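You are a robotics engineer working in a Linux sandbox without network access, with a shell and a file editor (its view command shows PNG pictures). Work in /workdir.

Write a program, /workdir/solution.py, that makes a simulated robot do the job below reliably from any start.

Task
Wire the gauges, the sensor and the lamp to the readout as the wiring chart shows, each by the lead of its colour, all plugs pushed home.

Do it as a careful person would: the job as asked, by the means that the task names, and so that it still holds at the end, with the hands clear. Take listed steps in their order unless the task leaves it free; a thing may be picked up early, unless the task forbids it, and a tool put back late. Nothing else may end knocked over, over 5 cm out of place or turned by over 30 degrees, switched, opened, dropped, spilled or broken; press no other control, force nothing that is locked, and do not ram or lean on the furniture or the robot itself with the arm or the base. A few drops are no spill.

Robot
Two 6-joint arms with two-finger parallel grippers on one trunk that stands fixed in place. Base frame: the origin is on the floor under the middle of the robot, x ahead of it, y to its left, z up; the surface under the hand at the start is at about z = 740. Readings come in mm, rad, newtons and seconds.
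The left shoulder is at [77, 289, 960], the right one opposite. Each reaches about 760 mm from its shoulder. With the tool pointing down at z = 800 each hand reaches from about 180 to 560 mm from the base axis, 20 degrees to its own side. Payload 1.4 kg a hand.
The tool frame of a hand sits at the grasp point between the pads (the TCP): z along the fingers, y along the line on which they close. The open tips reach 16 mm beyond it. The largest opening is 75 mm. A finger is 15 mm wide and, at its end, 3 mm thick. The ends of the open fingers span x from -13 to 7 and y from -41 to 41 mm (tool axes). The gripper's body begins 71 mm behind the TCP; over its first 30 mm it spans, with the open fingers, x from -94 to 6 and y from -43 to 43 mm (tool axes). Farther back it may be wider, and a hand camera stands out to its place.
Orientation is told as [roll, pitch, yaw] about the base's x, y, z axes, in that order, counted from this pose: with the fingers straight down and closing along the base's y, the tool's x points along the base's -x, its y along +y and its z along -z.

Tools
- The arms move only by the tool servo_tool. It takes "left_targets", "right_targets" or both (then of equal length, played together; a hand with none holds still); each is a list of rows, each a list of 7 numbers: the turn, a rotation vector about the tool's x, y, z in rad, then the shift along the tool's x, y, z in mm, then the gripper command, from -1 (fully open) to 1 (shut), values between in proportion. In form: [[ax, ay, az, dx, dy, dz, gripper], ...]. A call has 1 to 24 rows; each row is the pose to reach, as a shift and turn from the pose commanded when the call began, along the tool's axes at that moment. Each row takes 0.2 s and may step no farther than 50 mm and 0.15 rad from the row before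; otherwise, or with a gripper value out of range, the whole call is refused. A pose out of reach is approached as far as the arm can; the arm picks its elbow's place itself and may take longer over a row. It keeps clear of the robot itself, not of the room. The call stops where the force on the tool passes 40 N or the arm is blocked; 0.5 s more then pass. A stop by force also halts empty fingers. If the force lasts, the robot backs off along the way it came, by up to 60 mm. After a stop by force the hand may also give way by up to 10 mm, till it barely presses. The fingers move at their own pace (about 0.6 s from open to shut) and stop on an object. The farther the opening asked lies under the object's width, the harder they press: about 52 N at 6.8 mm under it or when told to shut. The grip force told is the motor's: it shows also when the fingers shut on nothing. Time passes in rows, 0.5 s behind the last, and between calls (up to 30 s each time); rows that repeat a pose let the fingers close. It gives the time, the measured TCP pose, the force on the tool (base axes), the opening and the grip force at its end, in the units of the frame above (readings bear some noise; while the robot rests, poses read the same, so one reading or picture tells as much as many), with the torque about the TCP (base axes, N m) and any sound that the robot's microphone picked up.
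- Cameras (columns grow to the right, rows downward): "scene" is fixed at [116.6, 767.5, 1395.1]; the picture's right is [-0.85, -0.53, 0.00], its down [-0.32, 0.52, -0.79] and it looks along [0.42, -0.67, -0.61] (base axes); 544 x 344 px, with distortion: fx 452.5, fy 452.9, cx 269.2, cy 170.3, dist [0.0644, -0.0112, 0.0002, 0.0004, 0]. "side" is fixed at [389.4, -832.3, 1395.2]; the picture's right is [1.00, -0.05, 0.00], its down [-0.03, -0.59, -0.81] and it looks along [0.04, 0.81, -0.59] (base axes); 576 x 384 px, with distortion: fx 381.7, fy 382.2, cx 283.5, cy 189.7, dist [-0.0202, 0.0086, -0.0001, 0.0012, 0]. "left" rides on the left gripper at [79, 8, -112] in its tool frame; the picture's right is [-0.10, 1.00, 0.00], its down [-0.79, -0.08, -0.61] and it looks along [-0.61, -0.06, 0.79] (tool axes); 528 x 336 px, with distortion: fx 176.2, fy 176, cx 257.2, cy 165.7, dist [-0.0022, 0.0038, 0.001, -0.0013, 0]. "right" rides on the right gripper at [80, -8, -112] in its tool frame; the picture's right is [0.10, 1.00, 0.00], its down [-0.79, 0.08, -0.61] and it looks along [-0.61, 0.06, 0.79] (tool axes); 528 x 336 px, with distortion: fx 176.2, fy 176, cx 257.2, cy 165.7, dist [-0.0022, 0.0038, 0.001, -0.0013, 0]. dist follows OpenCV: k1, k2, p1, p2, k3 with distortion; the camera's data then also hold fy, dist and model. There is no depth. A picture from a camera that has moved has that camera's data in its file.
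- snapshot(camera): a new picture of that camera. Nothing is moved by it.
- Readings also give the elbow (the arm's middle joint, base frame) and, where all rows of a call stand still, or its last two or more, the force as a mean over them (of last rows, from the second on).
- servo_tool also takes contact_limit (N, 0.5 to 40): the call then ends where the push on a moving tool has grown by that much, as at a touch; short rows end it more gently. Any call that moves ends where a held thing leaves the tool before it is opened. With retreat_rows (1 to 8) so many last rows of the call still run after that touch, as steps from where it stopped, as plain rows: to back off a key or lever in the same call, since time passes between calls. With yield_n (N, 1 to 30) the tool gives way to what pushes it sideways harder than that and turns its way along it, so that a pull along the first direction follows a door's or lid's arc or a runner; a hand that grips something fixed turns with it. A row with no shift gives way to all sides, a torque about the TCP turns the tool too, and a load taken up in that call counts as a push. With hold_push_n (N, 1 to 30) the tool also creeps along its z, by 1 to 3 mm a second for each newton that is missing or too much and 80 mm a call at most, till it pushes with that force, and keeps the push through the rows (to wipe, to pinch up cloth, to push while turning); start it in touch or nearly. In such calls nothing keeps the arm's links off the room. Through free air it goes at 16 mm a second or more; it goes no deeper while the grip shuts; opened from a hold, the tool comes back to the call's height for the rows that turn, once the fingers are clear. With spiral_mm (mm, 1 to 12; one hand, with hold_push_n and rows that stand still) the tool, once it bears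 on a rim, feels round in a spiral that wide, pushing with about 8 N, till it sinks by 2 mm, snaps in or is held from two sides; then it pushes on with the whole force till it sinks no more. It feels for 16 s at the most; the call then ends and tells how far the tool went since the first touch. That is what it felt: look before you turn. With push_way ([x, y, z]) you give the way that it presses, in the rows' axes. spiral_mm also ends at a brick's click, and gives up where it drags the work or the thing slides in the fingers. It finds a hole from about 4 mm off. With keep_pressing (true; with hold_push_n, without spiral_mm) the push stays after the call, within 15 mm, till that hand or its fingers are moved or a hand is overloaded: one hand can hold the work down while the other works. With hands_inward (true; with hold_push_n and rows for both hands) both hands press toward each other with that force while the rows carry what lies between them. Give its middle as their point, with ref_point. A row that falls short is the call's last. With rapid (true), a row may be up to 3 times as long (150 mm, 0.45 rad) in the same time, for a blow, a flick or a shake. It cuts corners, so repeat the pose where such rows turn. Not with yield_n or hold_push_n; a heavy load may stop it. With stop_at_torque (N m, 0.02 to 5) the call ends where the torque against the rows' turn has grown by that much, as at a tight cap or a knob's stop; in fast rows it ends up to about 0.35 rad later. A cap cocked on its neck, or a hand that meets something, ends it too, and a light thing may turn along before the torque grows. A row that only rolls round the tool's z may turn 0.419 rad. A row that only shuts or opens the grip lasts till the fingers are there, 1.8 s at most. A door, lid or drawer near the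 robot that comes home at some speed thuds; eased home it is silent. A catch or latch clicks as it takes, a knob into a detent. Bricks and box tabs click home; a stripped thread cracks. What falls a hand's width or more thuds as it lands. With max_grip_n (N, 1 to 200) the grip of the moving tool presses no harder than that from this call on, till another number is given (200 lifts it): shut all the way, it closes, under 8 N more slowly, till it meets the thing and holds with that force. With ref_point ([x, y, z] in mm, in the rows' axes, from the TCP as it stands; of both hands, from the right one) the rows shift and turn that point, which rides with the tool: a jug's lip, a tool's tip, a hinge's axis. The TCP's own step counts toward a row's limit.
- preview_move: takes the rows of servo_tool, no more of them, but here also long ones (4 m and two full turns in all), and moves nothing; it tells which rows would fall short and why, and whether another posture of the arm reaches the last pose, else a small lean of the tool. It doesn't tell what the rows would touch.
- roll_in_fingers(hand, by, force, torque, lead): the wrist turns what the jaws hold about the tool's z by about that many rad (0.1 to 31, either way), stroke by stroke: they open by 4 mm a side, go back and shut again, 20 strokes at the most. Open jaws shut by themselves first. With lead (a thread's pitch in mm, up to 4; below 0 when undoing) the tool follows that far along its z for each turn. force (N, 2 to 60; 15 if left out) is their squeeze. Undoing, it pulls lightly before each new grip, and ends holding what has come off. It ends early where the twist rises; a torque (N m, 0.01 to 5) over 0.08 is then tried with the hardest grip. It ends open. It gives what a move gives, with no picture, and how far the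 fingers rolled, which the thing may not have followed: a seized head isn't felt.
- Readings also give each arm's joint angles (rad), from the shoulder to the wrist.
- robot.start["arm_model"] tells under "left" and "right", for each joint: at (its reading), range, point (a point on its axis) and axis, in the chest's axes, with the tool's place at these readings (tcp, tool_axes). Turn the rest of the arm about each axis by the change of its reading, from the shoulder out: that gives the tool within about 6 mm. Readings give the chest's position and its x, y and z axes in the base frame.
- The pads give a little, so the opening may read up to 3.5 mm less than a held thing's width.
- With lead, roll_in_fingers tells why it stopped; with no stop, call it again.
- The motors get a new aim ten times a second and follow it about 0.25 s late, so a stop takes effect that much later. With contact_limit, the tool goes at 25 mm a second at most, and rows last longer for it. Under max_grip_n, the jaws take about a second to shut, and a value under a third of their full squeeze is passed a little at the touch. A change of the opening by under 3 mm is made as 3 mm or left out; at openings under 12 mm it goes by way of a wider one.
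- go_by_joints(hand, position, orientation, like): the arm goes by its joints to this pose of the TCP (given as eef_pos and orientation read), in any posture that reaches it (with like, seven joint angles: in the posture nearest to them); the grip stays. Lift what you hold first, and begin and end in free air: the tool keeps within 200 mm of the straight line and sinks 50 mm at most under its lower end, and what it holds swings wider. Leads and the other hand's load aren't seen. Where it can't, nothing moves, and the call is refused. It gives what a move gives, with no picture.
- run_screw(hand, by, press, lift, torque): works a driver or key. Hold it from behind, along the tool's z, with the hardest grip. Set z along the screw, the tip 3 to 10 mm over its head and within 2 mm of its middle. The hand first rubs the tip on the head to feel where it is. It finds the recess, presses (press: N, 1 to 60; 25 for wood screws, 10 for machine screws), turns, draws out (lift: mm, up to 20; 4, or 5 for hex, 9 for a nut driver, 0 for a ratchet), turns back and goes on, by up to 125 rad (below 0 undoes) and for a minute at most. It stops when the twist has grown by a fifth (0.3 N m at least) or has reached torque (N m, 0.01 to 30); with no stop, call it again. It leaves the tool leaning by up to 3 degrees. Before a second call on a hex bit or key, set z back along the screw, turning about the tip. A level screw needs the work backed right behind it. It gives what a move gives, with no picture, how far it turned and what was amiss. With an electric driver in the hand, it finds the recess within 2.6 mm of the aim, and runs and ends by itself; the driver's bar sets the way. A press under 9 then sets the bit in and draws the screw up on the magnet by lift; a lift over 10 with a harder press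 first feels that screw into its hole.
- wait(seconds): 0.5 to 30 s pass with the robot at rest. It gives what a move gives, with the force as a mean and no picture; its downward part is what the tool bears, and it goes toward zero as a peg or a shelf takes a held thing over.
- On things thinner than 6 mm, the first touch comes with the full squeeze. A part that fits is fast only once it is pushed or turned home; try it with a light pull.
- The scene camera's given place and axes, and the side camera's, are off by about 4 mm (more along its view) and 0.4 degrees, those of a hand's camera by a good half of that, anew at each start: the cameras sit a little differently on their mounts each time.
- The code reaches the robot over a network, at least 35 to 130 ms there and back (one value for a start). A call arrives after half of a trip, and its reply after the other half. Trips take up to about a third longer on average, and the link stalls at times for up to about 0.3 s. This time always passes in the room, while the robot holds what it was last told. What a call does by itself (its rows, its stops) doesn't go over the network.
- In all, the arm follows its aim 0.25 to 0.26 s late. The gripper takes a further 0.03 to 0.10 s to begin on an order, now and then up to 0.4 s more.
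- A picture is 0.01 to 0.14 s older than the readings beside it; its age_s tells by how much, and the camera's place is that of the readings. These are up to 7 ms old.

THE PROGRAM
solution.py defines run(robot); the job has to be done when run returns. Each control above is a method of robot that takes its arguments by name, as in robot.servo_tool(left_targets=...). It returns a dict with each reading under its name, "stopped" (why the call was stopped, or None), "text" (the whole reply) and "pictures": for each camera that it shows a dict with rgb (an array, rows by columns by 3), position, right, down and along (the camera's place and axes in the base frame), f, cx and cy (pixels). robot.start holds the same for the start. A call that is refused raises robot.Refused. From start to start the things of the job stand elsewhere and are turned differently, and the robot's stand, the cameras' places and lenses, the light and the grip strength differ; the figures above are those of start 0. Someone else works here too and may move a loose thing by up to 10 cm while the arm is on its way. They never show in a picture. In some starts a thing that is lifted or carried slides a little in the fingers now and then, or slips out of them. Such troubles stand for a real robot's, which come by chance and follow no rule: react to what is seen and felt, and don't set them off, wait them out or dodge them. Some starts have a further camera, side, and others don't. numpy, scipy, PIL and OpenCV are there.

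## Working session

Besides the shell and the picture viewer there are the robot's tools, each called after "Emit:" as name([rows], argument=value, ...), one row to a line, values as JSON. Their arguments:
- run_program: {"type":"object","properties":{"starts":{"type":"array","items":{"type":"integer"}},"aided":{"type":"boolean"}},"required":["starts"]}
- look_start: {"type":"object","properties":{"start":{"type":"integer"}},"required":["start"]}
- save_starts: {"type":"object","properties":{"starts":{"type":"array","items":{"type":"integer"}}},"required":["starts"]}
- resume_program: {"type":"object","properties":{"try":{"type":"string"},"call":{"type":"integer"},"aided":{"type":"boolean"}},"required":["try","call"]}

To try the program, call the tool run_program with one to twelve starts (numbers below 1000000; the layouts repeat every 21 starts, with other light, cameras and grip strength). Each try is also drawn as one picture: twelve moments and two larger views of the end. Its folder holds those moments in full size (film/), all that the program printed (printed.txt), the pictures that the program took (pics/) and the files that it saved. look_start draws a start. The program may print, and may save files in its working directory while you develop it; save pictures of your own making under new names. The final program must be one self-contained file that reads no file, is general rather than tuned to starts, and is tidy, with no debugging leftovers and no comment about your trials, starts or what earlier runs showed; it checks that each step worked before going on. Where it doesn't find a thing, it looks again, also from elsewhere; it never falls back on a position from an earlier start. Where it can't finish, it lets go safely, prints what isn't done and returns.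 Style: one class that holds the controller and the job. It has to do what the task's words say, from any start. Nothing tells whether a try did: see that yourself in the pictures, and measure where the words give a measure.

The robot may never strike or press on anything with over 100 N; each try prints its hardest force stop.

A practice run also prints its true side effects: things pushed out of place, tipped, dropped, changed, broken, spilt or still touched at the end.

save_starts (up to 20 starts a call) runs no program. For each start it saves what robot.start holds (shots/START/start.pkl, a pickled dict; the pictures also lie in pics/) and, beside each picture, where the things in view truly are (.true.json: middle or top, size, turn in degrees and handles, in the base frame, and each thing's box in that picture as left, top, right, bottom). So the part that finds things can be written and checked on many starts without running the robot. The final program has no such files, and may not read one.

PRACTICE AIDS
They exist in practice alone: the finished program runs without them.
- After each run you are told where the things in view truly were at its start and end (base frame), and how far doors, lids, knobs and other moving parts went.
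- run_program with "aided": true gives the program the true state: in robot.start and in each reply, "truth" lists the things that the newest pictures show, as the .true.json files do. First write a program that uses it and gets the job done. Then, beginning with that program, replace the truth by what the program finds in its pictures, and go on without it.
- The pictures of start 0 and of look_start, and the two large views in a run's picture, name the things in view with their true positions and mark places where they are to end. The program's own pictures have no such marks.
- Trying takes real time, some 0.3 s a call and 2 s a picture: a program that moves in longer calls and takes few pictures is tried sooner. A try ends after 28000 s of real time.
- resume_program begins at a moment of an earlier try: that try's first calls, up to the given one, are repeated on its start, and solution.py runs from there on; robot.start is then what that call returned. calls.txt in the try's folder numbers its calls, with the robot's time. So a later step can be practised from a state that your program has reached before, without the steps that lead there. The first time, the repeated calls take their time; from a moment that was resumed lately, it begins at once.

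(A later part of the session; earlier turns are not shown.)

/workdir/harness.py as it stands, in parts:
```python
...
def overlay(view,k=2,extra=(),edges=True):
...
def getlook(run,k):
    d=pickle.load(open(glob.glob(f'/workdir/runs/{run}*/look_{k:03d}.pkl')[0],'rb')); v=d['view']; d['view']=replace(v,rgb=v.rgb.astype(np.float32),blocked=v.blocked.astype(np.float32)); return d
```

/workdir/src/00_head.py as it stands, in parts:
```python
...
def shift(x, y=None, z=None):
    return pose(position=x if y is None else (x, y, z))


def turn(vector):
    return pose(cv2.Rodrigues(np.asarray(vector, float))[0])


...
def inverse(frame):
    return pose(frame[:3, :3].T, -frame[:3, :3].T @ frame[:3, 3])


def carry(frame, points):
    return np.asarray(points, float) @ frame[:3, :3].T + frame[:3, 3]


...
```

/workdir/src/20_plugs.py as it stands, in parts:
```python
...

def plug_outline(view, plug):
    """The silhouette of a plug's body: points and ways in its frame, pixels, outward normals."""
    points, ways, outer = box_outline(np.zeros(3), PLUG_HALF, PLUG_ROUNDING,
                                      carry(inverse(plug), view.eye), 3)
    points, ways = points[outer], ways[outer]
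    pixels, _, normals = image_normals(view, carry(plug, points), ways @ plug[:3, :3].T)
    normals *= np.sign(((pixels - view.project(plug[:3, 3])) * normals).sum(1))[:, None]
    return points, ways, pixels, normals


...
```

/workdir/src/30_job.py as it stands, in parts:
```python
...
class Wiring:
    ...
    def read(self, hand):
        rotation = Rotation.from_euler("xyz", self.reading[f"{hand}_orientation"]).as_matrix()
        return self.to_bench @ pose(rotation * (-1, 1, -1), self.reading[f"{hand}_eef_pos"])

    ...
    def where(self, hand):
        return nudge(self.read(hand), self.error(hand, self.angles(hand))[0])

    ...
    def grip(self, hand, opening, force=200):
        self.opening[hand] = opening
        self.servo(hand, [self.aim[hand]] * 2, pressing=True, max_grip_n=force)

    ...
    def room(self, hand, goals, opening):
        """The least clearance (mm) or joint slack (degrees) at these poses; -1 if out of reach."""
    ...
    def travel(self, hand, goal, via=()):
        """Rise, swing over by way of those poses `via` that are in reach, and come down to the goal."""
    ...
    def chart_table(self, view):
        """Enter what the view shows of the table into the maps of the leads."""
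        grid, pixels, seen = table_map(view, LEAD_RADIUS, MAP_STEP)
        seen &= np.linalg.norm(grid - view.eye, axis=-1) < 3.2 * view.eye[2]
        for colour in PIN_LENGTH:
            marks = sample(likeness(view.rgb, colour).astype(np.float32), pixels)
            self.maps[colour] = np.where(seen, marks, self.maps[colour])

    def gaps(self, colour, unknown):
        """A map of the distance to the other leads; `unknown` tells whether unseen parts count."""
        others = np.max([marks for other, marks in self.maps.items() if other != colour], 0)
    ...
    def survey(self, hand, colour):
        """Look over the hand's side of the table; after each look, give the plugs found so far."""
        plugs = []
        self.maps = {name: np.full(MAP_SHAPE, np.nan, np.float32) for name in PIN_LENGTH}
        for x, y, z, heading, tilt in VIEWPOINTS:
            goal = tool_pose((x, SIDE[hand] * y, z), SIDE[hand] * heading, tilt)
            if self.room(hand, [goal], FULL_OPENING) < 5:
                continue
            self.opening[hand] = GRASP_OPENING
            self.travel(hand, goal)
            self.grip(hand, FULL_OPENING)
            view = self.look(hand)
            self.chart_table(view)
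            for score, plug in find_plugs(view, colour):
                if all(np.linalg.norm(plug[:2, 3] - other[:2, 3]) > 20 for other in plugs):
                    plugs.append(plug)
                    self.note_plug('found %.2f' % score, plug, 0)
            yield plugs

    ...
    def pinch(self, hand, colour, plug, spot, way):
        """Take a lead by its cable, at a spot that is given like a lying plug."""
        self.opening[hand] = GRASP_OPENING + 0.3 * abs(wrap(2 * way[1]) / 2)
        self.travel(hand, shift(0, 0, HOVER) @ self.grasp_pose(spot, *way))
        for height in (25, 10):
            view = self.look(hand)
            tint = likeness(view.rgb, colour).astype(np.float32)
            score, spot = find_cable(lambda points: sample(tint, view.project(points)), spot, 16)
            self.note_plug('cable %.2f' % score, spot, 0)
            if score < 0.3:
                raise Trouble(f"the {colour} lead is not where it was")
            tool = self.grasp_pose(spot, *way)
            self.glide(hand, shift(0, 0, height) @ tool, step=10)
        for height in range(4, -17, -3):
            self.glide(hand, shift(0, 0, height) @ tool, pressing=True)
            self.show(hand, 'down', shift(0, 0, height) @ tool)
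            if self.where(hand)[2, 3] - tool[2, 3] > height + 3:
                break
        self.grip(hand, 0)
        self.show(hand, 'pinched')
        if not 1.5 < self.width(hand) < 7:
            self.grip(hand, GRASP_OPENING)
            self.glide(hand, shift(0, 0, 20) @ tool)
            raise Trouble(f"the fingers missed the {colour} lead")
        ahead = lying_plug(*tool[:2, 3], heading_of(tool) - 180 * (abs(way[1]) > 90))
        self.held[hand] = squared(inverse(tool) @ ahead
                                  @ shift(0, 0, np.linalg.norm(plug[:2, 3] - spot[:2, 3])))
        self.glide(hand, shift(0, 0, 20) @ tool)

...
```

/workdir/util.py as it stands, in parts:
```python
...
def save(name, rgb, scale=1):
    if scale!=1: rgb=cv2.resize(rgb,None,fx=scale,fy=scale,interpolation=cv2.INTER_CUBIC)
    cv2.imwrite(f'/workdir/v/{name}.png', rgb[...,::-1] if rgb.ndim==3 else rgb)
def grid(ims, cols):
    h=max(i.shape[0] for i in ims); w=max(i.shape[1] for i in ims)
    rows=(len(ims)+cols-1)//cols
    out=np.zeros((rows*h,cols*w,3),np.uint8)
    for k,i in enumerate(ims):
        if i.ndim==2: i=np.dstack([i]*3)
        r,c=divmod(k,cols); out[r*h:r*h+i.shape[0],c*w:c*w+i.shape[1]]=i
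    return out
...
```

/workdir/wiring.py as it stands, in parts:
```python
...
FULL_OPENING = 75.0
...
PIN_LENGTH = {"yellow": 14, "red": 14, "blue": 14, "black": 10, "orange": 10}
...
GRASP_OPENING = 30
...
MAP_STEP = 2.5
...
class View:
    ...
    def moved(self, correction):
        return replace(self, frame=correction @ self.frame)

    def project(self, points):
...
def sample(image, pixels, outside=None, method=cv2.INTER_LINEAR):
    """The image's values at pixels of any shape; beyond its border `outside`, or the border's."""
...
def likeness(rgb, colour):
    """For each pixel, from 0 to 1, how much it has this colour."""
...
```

```bash
cd /workdir && cat harness.py solution.py build.sh sheet.py maps.py; ls runs
```

```text
"""Development wrapper: logs, overlays, states for resuming."""
import pickle, os, glob, numpy as np, cv2, time
import wiring
from wiring import *
import builtins
LOG=[None]
def print(*a):
    if LOG[0] is None: builtins.print(*a)
    else: builtins.print(*a,file=LOG[0],flush=True)
wiring.print=print
np.set_printoptions(precision=2,suppress=True,linewidth=220)
def overlay(view,k=2,extra=(),edges=True):
    im=cv2.resize((255*(view.rgb/255)**.75).astype(np.uint8),None,fx=k,fy=k,interpolation=cv2.INTER_CUBIC)
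    def dots(P,c):
        for u in (view.project(P)+.5)*k-.5:
            if np.isfinite(u).all() and abs(u).max()<5000: cv2.circle(im,tuple(int(round(x*16)) for x in u),12,c,-1,cv2.LINE_AA,4)
    if edges:
        P=bench_edges(view)[0]
        if len(P): dots(P,(255,0,255))
        dots(np.array([p for p in SOCKETS.values() if (p-view.eye)@view.frame[:3,2]>20]).reshape(-1,3),(0,255,0))
    for plug in extra:
        dots(carry(plug,box_outline(np.zeros(3),PLUG_HALF,PLUG_ROUNDING,carry(inverse(plug),view.eye),3)[0]),(0,255,255)); dots(carry(plug,[(0,0,z) for z in (18,22,26,30)]),(255,255,0))
    return im
class Spy:
    def __init__(s,robot,job): s._r=robot; s._j=job; s.start=robot.start; s.Refused=robot.Refused; s.n=0; s.truth=None
    def __getattr__(s,name):
        f=getattr(s._r,name)
        def call(**kw):
            r=f(**kw); s.n+=1; s.truth=r.get('truth')
            if r.get('stopped'): print('   STOP',s.n,r['stopped'])
            elif 'out of reach' in r['text']: print('   REACH',s.n)
            return r
        return call
class Dev(Wiring):
    def __init__(s,robot,state=None):
        spy=Spy(robot,s); s.k=0; LOG[0]=open('log.txt','w')
        if state:
            s.__dict__.update(pickle.load(open(glob.glob(f'/workdir/runs/{state[0]}*/state_{state[1]}.pkl')[0],'rb'))); s.robot=spy; spy.n=s.calls
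        else: super().__init__(spy); pickle.dump(robot.start,open('start.pkl','wb'))
    def mark(s,name):
        s.calls=s.robot.n; print('MARK',name,'call',s.calls,'t',s.reading['t'])
        d={k:v for k,v in s.__dict__.items() if k not in('robot','last','raw')}; d['reading']={k:v for k,v in s.reading.items() if k!='pictures'}
        pickle.dump(d,open(f'state_{name}.pkl','wb'))
    def place(s,hand,picture):
        s.raw=picture; return super().place(hand,picture)
    def note(s,hand,view,backing,corr):
        s.k+=1; s.last=view
        print(f'  look {s.k} {hand} call {s.robot.n} backing',round(backing),'corr',corr[:3],np.degrees(corr[3:]),s.versus(hand))
        v=replace(view,rgb=view.rgb.astype(np.uint8),blocked=view.blocked.astype(np.uint8))
        pickle.dump(dict(view=v,raw=s.raw,reading={k:x for k,x in s.reading.items() if k!='pictures'},hand=hand,tool=s.where(hand),read=s.read(hand),held=s.held[hand],truth=s.truth(),colour=getattr(s,'colour',None),mount=s.mounting[hand],width=s.width(hand),seated=dict(s.seated)),open(f'look_{s.k:03d}.pkl','wb'))
    def truth(s):
        if not s.robot.truth: return []
        O=pickle.load(open('/workdir/O.pkl','rb'))[int(os.getcwd().split('start')[-1].split('_')[0])%21]
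        return [(t['name'],np.array(t['centre'])-(*O[:2],740),t['yaw'],t['tilt']) for t in s.robot.truth if t['name'].endswith('plug')]
    def versus(s,hand):
        T=s.truth()
        if not T or s.held[hand] is None: return ''
        P=s.where(hand)@s.held[hand]; t=min(T,key=lambda t:np.linalg.norm(t[1]-P[:3,3]))
        mid=(PIN_LENGTH[t[0].split()[0]]-12)/2
        return 'true-est %s tilt %d est %.0f'%((carry(inverse(P),t[1])-(0,0,mid)).round(1),t[3],np.degrees(np.arccos(abs(P[2,2]))))
    def note_plug(s,tag,plug,share):
        if not tag.startswith('held'): print('  ',tag,plug[:3,3],'heading %.1f pitch %.1f roll %.1f share %.2f'%(heading_of(plug),np.degrees(np.arcsin(plug[2,2])),np.degrees(np.arcsin(plug[2,1])),share))
        else: print('  ',tag,plug[:3,3],'alpha %.1f'%pin_angle(plug),np.degrees(plug[1,[0,2]]),'share %.2f'%share)
    def show(s,hand,tag='',goal=None):
        r=s.reading; T=s.where(hand); d=difference(s.read(hand),s.aim[hand]) if goal is None else difference(T,goal)
        print(tag,'t',r['t'],'p',T[:3,3],'d',d[:3],np.degrees(d[3:]),'F',r[hand+'_ft_force'],'w',r[hand+'_gripper_width'],r[hand+'_grip_force'])
def getlook(run,k):
    d=pickle.load(open(glob.glob(f'/workdir/runs/{run}*/look_{k:03d}.pkl')[0],'rb')); v=d['view']; d['view']=replace(v,rgb=v.rgb.astype(np.float32),blocked=v.blocked.astype(np.float32)); return d
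import sys; sys.path.insert(0,'/workdir')
from harness import *
def run(robot):
    j=Dev(robot,('018','one')); j.tether=np.array([121.,70,34]); j.colour='red'
    wiring.ATTEMPTS=4
    j.connect('left','red','3')
#!/bin/sh
cd /workdir; cat src/*.py > wiring.py
import sys; from harness import *; import util
run=sys.argv[1]; ks=[int(x) for x in sys.argv[2].split(',')]; k=float(sys.argv[3]) if len(sys.argv)>3 else 1.5; crop=int(sys.argv[4]) if len(sys.argv)>4 else 0
ims=[]
for n in ks:
    d=getlook(run,n); ex=[] if d['held'] is None else [d['tool']@d['held']]
    im=overlay(d['view'],k,ex if len(sys.argv)<6 else [],len(sys.argv)<6)
    if crop: im=im[int((160-crop)*k):int((160+crop)*k),int((257-crop)*k):int((257+crop)*k)]
    ims.append(util.lab(im[::-1,::-1],n))
util.save('a',util.grid(ims,max(1,min(len(ims),1600//ims[0].shape[1]))))
import sys; from harness import *; import util
COL={'red':(220,0,0),'yellow':(200,200,0),'blue':(0,0,255),'black':(0,0,0),'orange':(255,120,0)}
ims=[]
for a in sys.argv[1:]:
    run,ks=a.split(':'); j=Wiring.__new__(Wiring); j.maps={n:np.full(MAP_SHAPE,np.nan,np.float32) for n in PIN_LENGTH}
    for k in ks.split(','): d=getlook(run,int(k)); j.chart_table(d['view'])
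    im=np.full(MAP_SHAPE+(3,),255.); im[np.isnan(j.maps['red'])]=(200,255,200)
    for c in ('black','red','yellow','blue','orange'):
        m=np.nan_to_num(j.maps[c])[...,None]; im=im*(1-m)+m*np.array(COL[c])
    im=im.astype(np.uint8).transpose(1,0,2)[::-1,::-1]; im=im[60:,:260] if d['hand']=='left' else im[60:,220:]
    ims+=[util.lab(cv2.resize(im,None,fx=1.5,fy=1.5),a)[:,:390],d['view'].rgb.astype(np.uint8)[::-1,::-1][:,70:460]]
util.save('a',util.grid(ims,4))
003_start0
004_start0
005_start0
006_start0
007_start0
008_start0
009_start0
010_start0
011_start0
012_start1
012_start17
012_start3
012_start9
013_start0
014_start0
015_start0
016_start0
017_start0
018_start0
019_start0
```

View /workdir/start0/pics/000_scene.png

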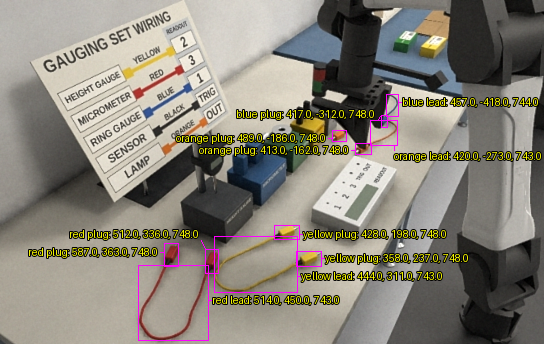

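```bash
cd /workdir && python - <<'E'
import re
p='src/30_job.py'; s=open(p).read()
s=s.replace('''        for colour in PIN_LENGTH:
            marks = sample(likeness(view.rgb, colour).astype(np.float32), pixels)
            self.maps[colour] = np.where(seen, marks, self.maps[colour])
''','''        for colour in PIN_LENGTH:
            marks = sample(likeness(view.rgb, colour).astype(np.float32), pixels) * seen
            if colour == "black":
                marks *= long_marks(marks > 0.3, 50 / MAP_STEP)
            self.maps[colour] = np.where(seen, marks, self.maps[colour])
''')
s=s.replace('''            self.travel(hand, goal)
            self.grip(hand, FULL_OPENING)
''','''            self.travel(hand, goal)
''')
s=s.replace('''if self.room(hand, [goal], FULL_OPENING) < 5:''','''if self.room(hand, [goal], GRASP_OPENING) < 5:''')
s=s.replace("> height + 3:","> height + 2.2:")
open(p,'w').write(s)
p='src/20_plugs.py'; s=open(p).read()
s=s.replace('''def plug_outline(''','''def long_marks(marks, length):
    """Where the marks join up to at least this length, as a cable does and a plug's sleeve does not."""
    _, labels, boxes, _ = cv2.connectedComponentsWithStats(cv2.dilate(np.uint8(marks), np.ones((3, 3))))
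    return (np.hypot(boxes[:, 2], boxes[:, 3]) > length)[labels] & (labels > 0)


def plug_outline(''')
open(p,'w').write(s)
E
sh build.sh; cat runs/019_start0/log.txt | head -40; python maps.py 019:$(ls runs/019_start0/look_*.pkl | head -1 | sed 's/.*look_0*//;s/.pkl//')
```

```text
  look 12 left call 43 backing 249 corr [ 0.18  0.82 -0.15] [-0.02  0.07  0.  ] 
   found 1.00 [145.54 251.84   8.  ] heading 27.0 pitch 0.0 roll 0.0 share 0.00
  option False pinch (20, 0)
  look 13 left call 45 backing 107 corr [ 1.   -0.28  0.96] [-0.09  0.02  0.17] 
   cable 1.00 [ 71.61 211.93   8.  ] heading 27.0 pitch 0.0 roll 0.0 share 0.00
  look 14 left call 47 backing 82 corr [ 0.09 -1.64  0.47] [-0.05 -0.01 -0.14] 
   cable 1.00 [ 71.61 211.93   8.  ] heading 27.0 pitch 0.0 roll 0.0 share 0.00
down t 59.6 p [ 62.48 208.77  22.77] d [-1.2   0.88 -0.14] [-0.09  0.11  0.06] F [-0.7, -0.2, -0.1] w 30.2 0.0
down t 60.5 p [ 63.66 208.32  19.35] d [-0.02  0.43 -0.56] [-0.09  0.12  0.06] F [-0.8, 0.4, 1.1] w 30.2 0.0
down t 61.3 p [ 63.35 208.43  18.15] d [-0.33  0.54  1.23] [-0.09  0.12  0.06] F [-0.8, -0.5, 6.3] w 30.4 0.4
down t 62.1 p [ 63.26 208.54  17.54] d [-0.42  0.65  3.63] [-0.02  0.34  0.06] F [-3.4, 0.7, 15.8] w 30.4 1.4
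pinched t 63.4 p [ 64.46 207.64  17.54] d [ 0.74 -0.21  3.61] [0.03 0.24 0.06] F [-3.1, 1.4, 12.3] w 2.6 52.0
   rest [ 80. 260.   8.] heading 44.7 pitch 0.0 roll 0.0 share 0.00
  look 15 left call 56 backing 80 corr [-0.29  0.53  1.04] [-0.12 -0.03 -0.18] true-est [26.2  5.1  1.4] tilt 64 est 90
  look 16 left call 62 backing 237 corr [ 0.35 -1.46 -0.18] [-0.08  0.01 -0.26] 
   found 1.00 [ 81.62 267.48   8.  ] heading 45.0 pitch 0.0 roll 0.0 share 0.00
  option False pick (15, 0)
  look 17 left call 64 backing 95 corr [0.02 0.03 1.14] [0.13 0.23 0.3 ] 
   table [ 82.11 267.8    7.9 ] heading 47.4 pitch 0.1 roll -0.7 share 0.96
  look 18 left call 66 backing 73 corr [-0.22 -0.89  0.02] [-0.12 -0.01  0.06] 
   table [ 82.06 267.92   7.91] heading 47.5 pitch 0.6 roll -1.1 share 0.96
  look 19 left call 68 backing 71 corr [ 0.09 -0.49  0.  ] [ 0.06  0.21 -0.08] 
   table [ 82.07 267.77   7.97] heading 47.5 pitch 0.8 roll -0.9 share 0.96
  look 20 left call 70 backing 59 corr [ 0.19  0.03 -0.27] [-0.08 -0.25  0.1 ] 
   table [ 82.24 267.77   7.86] heading 47.4 pitch 0.6 roll -0.5 share 0.86
   held [-4.21  0.44 12.38] alpha -75.6 [-0.6  -0.13] share 0.86
  look 21 left call 72 backing 66 corr [ 0.19  0.17 -0.32] [-0.02 -0.11  0.02] true-est [-0.2  0.1 -0.5] tilt 90 est 89
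   rest [ 40. 200.   8.] heading 34.4 pitch 0.0 roll 0.0 share 0.00
  look 22 left call 75 backing 85 corr [-0.92 -0.03  0.97] [ 0.13  0.07 -0.11] true-est [ 1.1 -0.6 -0.9] tilt 90 est 90
  look 23 left call 81 backing 235 corr [0.39 0.77 0.34] [0.   0.13 0.09] 
   found 1.00 [ 41.1  198.47   8.  ] heading 39.0 pitch 0.0 roll 0.0 share 0.00
  option False pick (15, 0)
  look 24 left call 83 backing 96 corr [0.52 1.28 0.  ] [-0.07  0.02  0.14] 
   table [ 42.66 201.1    7.84] heading 38.4 pitch -0.6 roll 0.5 share 0.96
  look 25 left call 85 backing 82 corr [0.14 0.72 0.42] [ 0.01  0.04 -0.01] 
   table [ 42.7  201.45   8.03] heading 38.6 pitch -0.9 roll 0.6 share 0.96
  look 26 left call 87 backing 80 corr [-0.49 -0.28 -0.2 ] [-0.06 -0.04 -0.14] 
   table [ 43.02 201.45   7.94] heading 38.4 pitch -1.4 roll 0.0 share 0.93
  look 27 left call 89 backing 59 corr [-0.15  0.37  0.34] [-0.09  0.04  0.01] 
   table [ 42.99 201.59   8.09] heading 39.0 pitch -1.8 roll 0.9 share 0.82
```

Emit:
resume_program(try="018_start0", call=40, aided=true)

```text
start 0: the program ran to its end; ended at 138 s after 82 calls; force stops 4, the hardest at 46 N; side effects: none; picture: runs/020_start0/film.png
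truly, at the start (base frame, mm): yellow lead middle [444.0, 311.0, 743.0]; yellow plug middle [428.0, 198.0, 748.0], turned 58.0 degrees; yellow plug middle [358.0, 237.0, 748.0], turned 76.0 degrees; red lead middle [514.0, 450.0, 743.0]; red plug middle [587.0, 363.0, 748.0], turned 105.0 degrees; red plug middle [512.0, 336.0, 748.0], turned 125.0 degrees; blue lead middle [457.0, -418.0, 744.0]; blue plug middle [495.0, -312.0, 748.0], turned 138.0 degrees; blue plug middle [417.0, -312.0, 748.0], turned -90.0 degrees; black lead middle [597.0, -425.0, 743.0]; black plug middle [624.0, -317.0, 748.0], turned 95.0 degrees; black plug middle [545.0, -327.0, 748.0], turned 89.0 degrees; orange lead middle [420.0, -273.0, 743.0]; orange plug middle [489.0, -186.0, 748.0], turned 74.0 degrees; orange plug middle [413.0, -162.0, 748.0], turned 79.0 degrees
truly, at the end (base frame, mm): yellow lead middle [443.0, 312.0, 743.0]; yellow plug middle [429.0, 200.0, 748.0], turned 105.0 degrees; yellow plug middle [346.0, 244.0, 748.0], turned 45.0 degrees; red lead middle [379.0, 23.0, 780.0]; red plug middle [353.0, 53.0, 788.0], turned 100.0 degrees; red plug middle [502.0, 100.0, 774.0], turned -73.0 degrees; blue lead middle [457.0, -418.0, 744.0]; blue plug middle [495.0, -312.0, 748.0], turned 138.0 degrees; blue plug middle [417.0, -312.0, 748.0], turned -90.0 degrees; black lead middle [597.0, -425.0, 743.0]; black plug middle [624.0, -317.0, 748.0], turned 95.0 degrees; black plug middle [545.0, -327.0, 748.0], turned 89.0 degrees; orange lead middle [420.0, -273.0, 743.0]; orange plug middle [489.0, -186.0, 748.0], turned 74.0 degrees; orange plug middle [413.0, -162.0, 748.0], turned 79.0 degrees
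```

```bash
cd /workdir && cat runs/020_start0/log.txt
```

```text
  look 12 left call 42 backing 246 corr [ 0.2   0.23 -0.45] [0.01 0.02 0.01] 
   found 0.78 [145.78 252.78   8.  ] heading 30.0 pitch 0.0 roll 0.0 share 0.00
  option False pinch (20, 0)
  look 13 left call 44 backing 104 corr [ 0.79 -0.74  1.06] [-0.11 -0.03  0.12] 
   cable 1.00 [ 71.54 213.38   8.  ] heading 30.0 pitch 0.0 roll 0.0 share 0.00
  look 14 left call 46 backing 74 corr [0.07 0.83 0.74] [-0.1  0.1  0. ] 
   cable 1.00 [ 71.54 213.38   8.  ] heading 30.0 pitch 0.0 roll 0.0 share 0.00
down t 58.0 p [ 64.45 208.82  22.79] d [ 0.62 -0.11 -0.13] [-0.02 -0.12 -0.16] F [0.5, -0.2, 1.2] w 30.0 0.0
down t 58.8 p [ 64.04 209.2   19.47] d [ 0.21  0.27 -0.45] [-0.01 -0.12 -0.16] F [0.5, -0.8, -0.5] w 30.0 0.1
down t 59.6 p [ 63.93 209.19  18.26] d [0.1  0.26 1.35] [-0.04 -0.07 -0.05] F [-2.2, -0.4, 6.6] w 30.0 0.1
down t 60.5 p [ 63.84 208.99  17.36] d [0.   0.07 3.44] [ 0.08  0.05 -0.22] F [-4.3, 0.0, 14.9] w 30.1 0.5
pinched t 61.7 p [ 64.53 208.9   17.65] d [ 0.68 -0.06  3.72] [ 0.11  0.01 -0.12] F [-2.0, 0.5, 12.8] w 2.5 53.1
   rest [ 80. 260.   8.] heading 44.7 pitch 0.0 roll 0.0 share 0.00
  look 15 left call 55 backing 76 corr [-0.13  0.96  0.84] [-0.2   0.03 -0.08] true-est [26.   5.2  1.2] tilt 64 est 90
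  look 16 left call 60 backing 232 corr [ 0.19 -0.72 -0.24] [-0.04  0.04 -0.19] 
   found 1.00 [ 80.39 266.31   8.  ] heading 45.0 pitch 0.0 roll 0.0 share 0.00
  option True pick (40, 0)
  look 17 left call 62 backing 77 corr [ 0.06  0.1  -0.2 ] [-0.22 -0.12  0.24] 
   table [ 81.73 266.48   7.52] heading 46.8 pitch 0.3 roll -2.0 share 0.96
  look 18 left call 64 backing 73 corr [-0.46 -1.09  0.02] [ 0.03 -0.13  0.03] 
   table [ 81.83 266.68   7.61] heading 46.9 pitch 0.5 roll -2.4 share 0.96
  look 19 left call 66 backing 66 corr [ 0.27  0.55 -0.44] [-0.08 -0.39  0.11] 
   table [ 81.9  266.88   7.5 ] heading 47.0 pitch 0.3 roll -2.4 share 0.96
  look 20 left call 68 backing 75 corr [ 0.1  -0.56 -0.3 ] [ 0.07 -0.12 -0.11] 
   table [ 81.91 266.95   7.64] heading 47.5 pitch 0.2 roll -2.5 share 0.71
   held [-1.67  0.1  13.95] alpha -49.9 [-2.59  0.38] share 0.71
  look 21 left call 70 backing 82 corr [ 0.08  0.02 -0.37] [-0.   -0.14  0.01] true-est [-1.5 -0.6 -0.6] tilt 89 est 90
MARK 3_held call 71 t 85.8
  look 22 left call 74 backing 104 corr [-1.21  1.24  0.63] [ 0.16 -0.25  0.11] true-est [-0.6 -0.7 -0.8] tilt 59 est 60
  look 23 left call 77 backing 108 corr [-0.28  0.53 -0.32] [ 0.02 -0.01  0.06] true-est [-0.5 -0.3 -1.2] tilt 58 est 60
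pivot t 96.1 p [-27.77 140.11  50.69] d [-2.77  4.41 -0.7 ] [1.12 0.51 0.14] F [0.8, 0.8, -0.2] w 15.7 7.9
  look 24 left call 79 backing 115 corr [ 0.22  0.65 -0.17] [0.15 0.02 0.02] true-est [-0.4 -0.4 -1.6] tilt 62 est 64
pivot t 97.7 p [-28.72 140.33  55.35] d [-3.72 10.5  -1.1 ] [3.1  0.37 0.21] F [1.1, 2.3, -0.5] w 15.8 8.4
  look 25 left call 81 backing 111 corr [-0.15  1.39 -0.26] [ 0.16 -0.04  0.18] true-est [-0.7 -1.3 -1.6] tilt 64 est 67
pivot t 99.8 p [-28.87 136.26  57.16] d [-3.87 11.29 -2.3 ] [3.43 0.7  0.35] F [0.1, 2.3, 0.4] w 15.9 5.2
  look 26 left call 83 backing 110 corr [-0.33  0.06  0.95] [-0.01  0.04 -0.03] true-est [ 0.6 -0.8 -4.6] tilt 51 est 72
pivot t 101.5 p [-28.48 127.29  58.77] d [-3.48  6.16 -1.42] [2.19 0.81 0.22] F [1.3, 2.0, -1.3] w 15.9 5.2
  look 27 left call 85 backing 97 corr [-0.37 -0.28  0.18] [ 0.01 -0.01 -0.01] true-est [ 0.8 -0.1 -7.9] tilt 31 est 78
flat t 102.8 p [-27.63 123.37  51.63] d [-2.63  2.23  2.44] [0.96 0.83 0.15] F [-2.4, 7.5, 14.6] w 15.9 5.1
  look 28 left call 87 backing 103 corr [0.73 0.17 0.62] [ 0.05 -0.18  0.18] true-est [ 0.5 -1.  -9.8] tilt 26 est 79
   held [ 2.    0.   15.19] alpha 29.1 [0. 0.] share 0.00
  look 29 left call 90 backing 116 corr [-0.6  -1.95 -0.47] [-0.2   0.03 -0.26] true-est [ 5.5 -0.8 -5.8] tilt 27 est 1
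MARK 3_up call 90 t 105.7
  look 30 left call 92 backing 266 corr [ 0.14  0.3  -0.2 ] [ 0.07 -0.05  0.05] true-est [ 6.4 -0.6 -4.6] tilt 26 est 1
  look 31 left call 94 backing 282 corr [-0.06 -0.08 -0.09] [-0.   -0.02 -0.03] true-est [ 6.1 -0.8 -4.7] tilt 26 est 0
  press 0 [ 0.2  -0.72 -0.56] [0.5, 0.4, -0.4] False
  press 2 [2.45 0.55 2.31] [-0.4, 0.8, 1.2] False
  press 4 [4.54 1.16 6.57] [-0.4, -0.2, 0.3] False
  press 4 [5.34 1.99 9.17] [-1.1, -0.6, 2.9] False
  press 6 [ 5.88  1.77 11.35] [-3.2, 1.9, 7.3] False
  press 9 [ 7.4   0.94 12.23] [-1.5, -0.4, 12.7] False
  press 12 [ 7.39  1.32 13.2 ] [-1.9, 0.9, 16.5] False
  press 15 [ 7.52  2.08 13.41] [-2.0, 1.2, 18.7] False
  press 18 [ 7.79  2.83 14.23] [-3.8, 1.0, 22.6] False
  press 21 [ 9.97  4.28 16.54] [-2.4, 0.9, 24.6] False
  press 24 [11.65  6.45 19.6 ] [-3.2, 1.9, 25.1] False
  press 27 [12.25  7.35 22.  ] [-4.3, 2.8, 33.0] False
   STOP 109 stopped in row 1 (left hand): the force on the tool passed its limit at 42 N (the readings are from after the stop); the commanded pose is now the measured one
  press 30 [ 5.33  2.54 13.63] [-4.5, 1.2, 18.6] False
   STOP 111 stopped in row 1 (left hand): the force on the tool passed its limit at 42 N (the readings are from after the stop); the commanded pose is now the measured one
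  press 33 [ 5.32  2.67 13.83] [-5.9, 0.9, 18.8] False
   STOP 114 stopped in row 1 (left hand): the force on the tool passed its limit at 41 N (the readings are from after the stop); the commanded pose is now the measured one
  press 36 [ 5.54  2.44 13.81] [-4.4, 2.6, 19.2] False
   STOP 117 stopped in row 1 (left hand): the force on the tool passed its limit at 46 N (the readings are from after the stop); the commanded pose is now the measured one
  press 39 [ 5.86  2.49 13.94] [-5.0, 1.2, 18.2] False
  unloaded [ 5.87  2.19 13.24] [-3.1, 1.7, 10.3]
  look 32 left call 120 backing 295 corr [-0.5  -0.95 -0.12] [-0.   -0.17 -0.08] 
  look 33 left call 122 backing 303 corr [ 0.32  0.31 -0.63] [-0.   -0.03  0.09] 
MARK 3_done call 122 t 138.2
```

View /workdir/runs/020_start0/film.png

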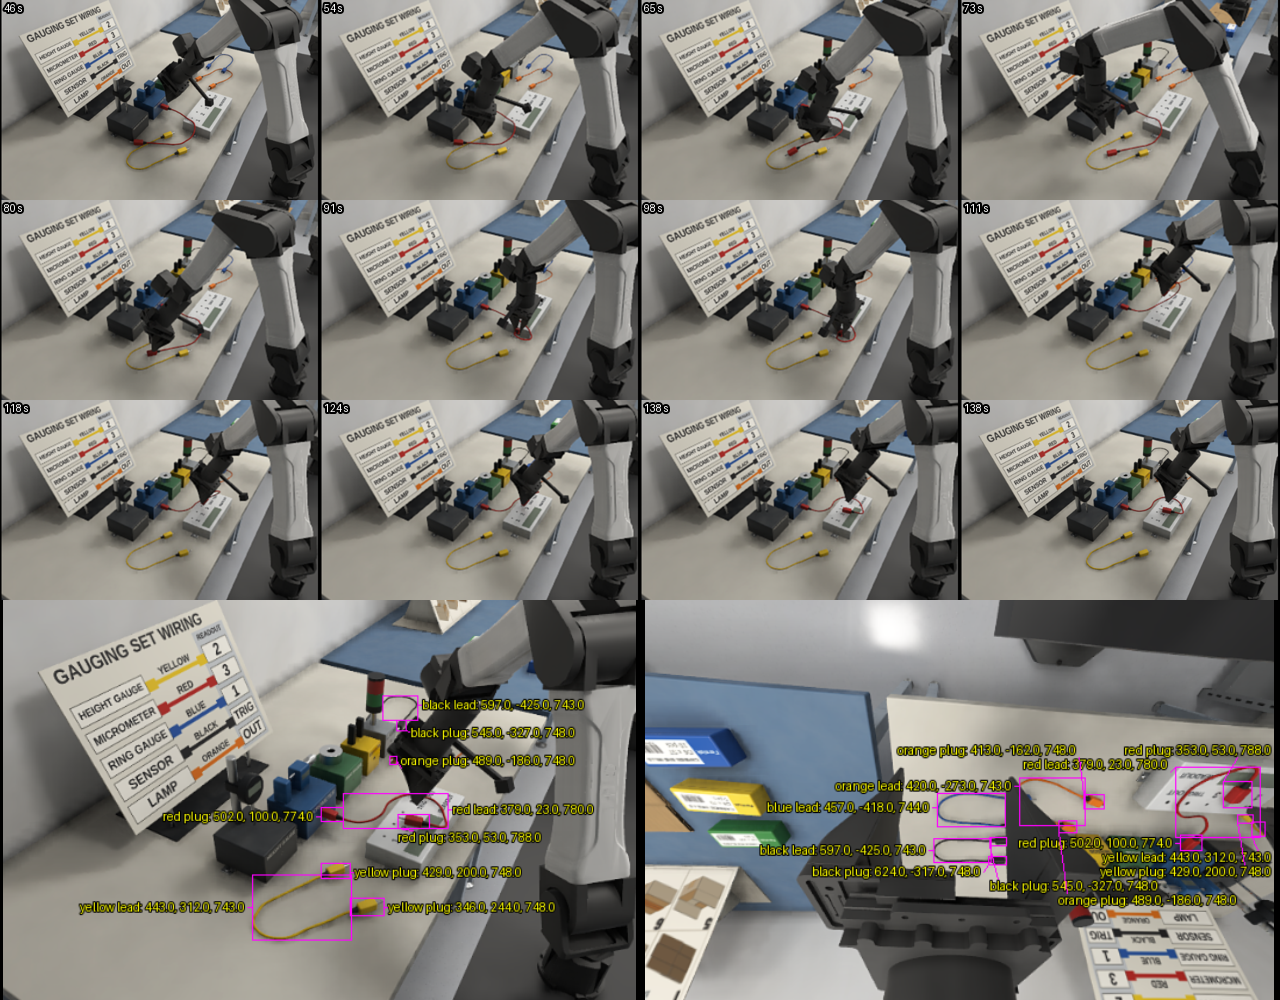

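```bash
cd /workdir && python sheet.py 020 21,22,23,24,25,26,27,28,29,30,31,32 2.2 85
```

```text
(no output)
```

View /workdir/v/a.png

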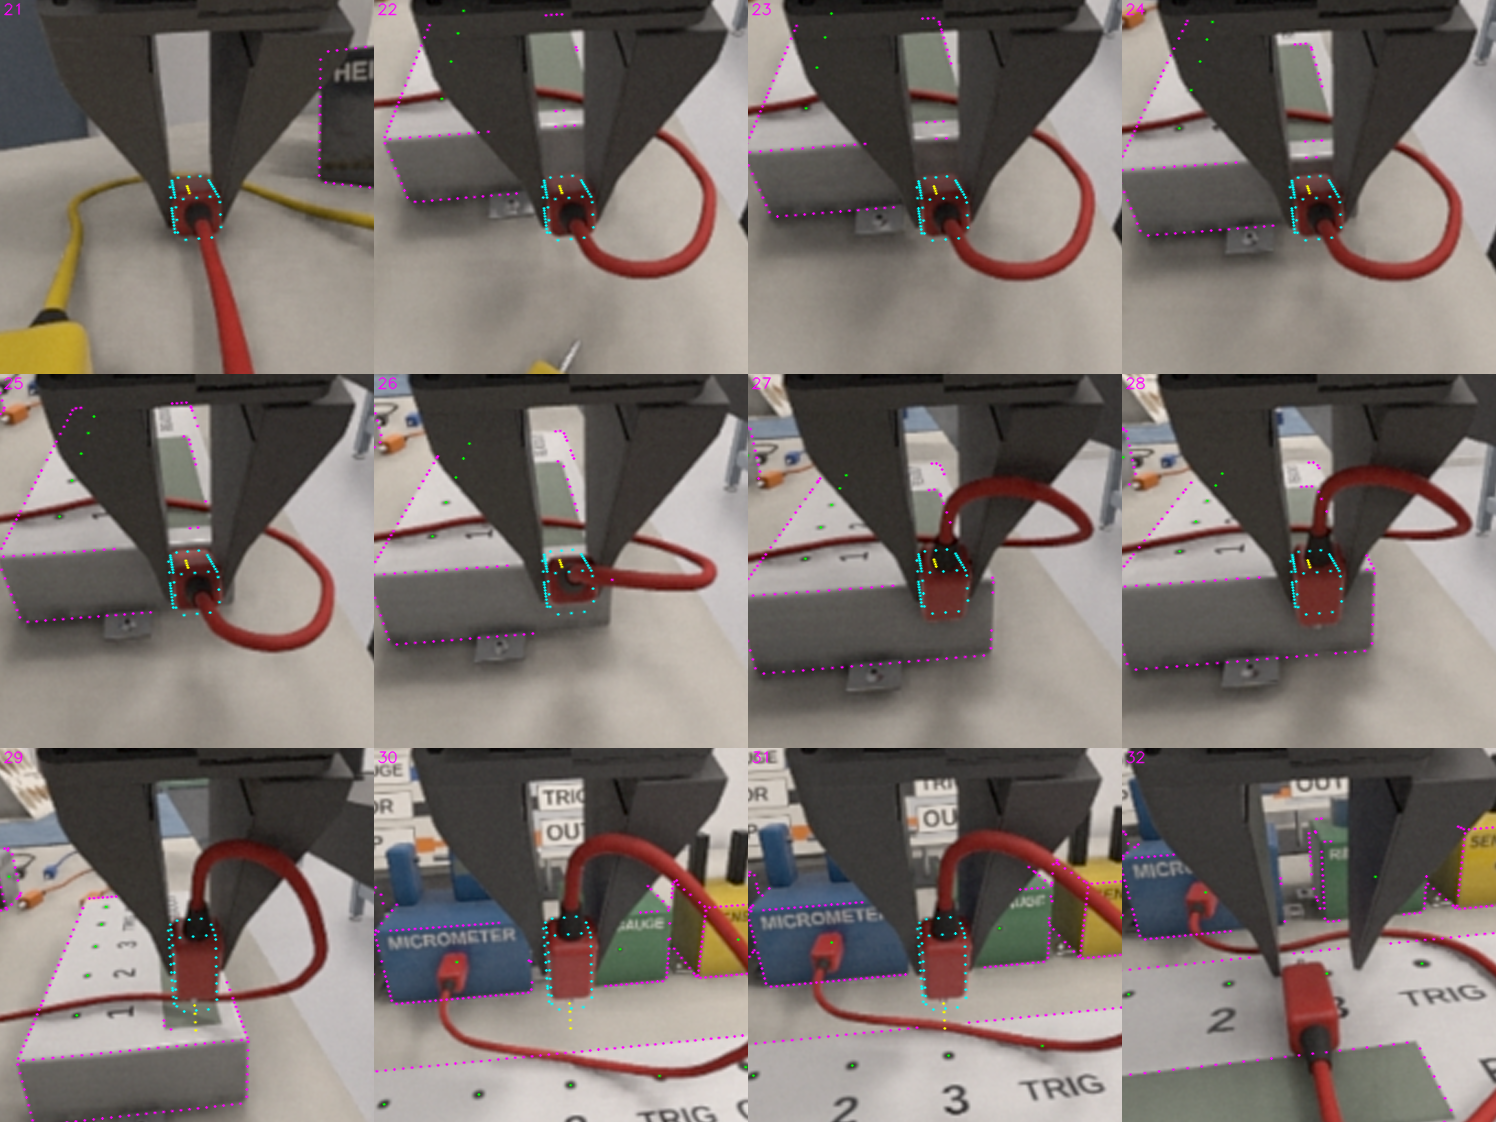

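```bash
cd /workdir && cat > t20.py <<'E'
import sys; from harness import *; import util
ims=[]
for run,k,(x,z,a) in (('020',22,(-1.5,13,-50)),('020',26,(1,11,-29)),('020',29,(4,7.5,3)),('020',31,(4,7.5,3))):
    d=getlook(run,k); v=d['view'].moved(inverse(d['tool']))
    held=shift(x,0,z)@turn([0,np.radians(a),0])
    K=9
    im=overlay(v,K,[held],False)
    for u in (v.project(carry(held,[(s,0,z) for z,r in ((-16,5),(-28,3)) for s in (-r,r)]))+.5)*K-.5: cv2.circle(im,tuple(int(x) for x in u),2,(0,255,0),-1)
    c=v.project((0,0,8.)).astype(int); im=im[(c[1]-40)*K:(c[1]+40)*K,(c[0]-22)*K:(c[0]+22)*K]
    ims.append(util.lab(im[::-1,::-1],k))
util.save('a',util.grid(ims,4))
E
python t20.py
```

```text
(no output)
```

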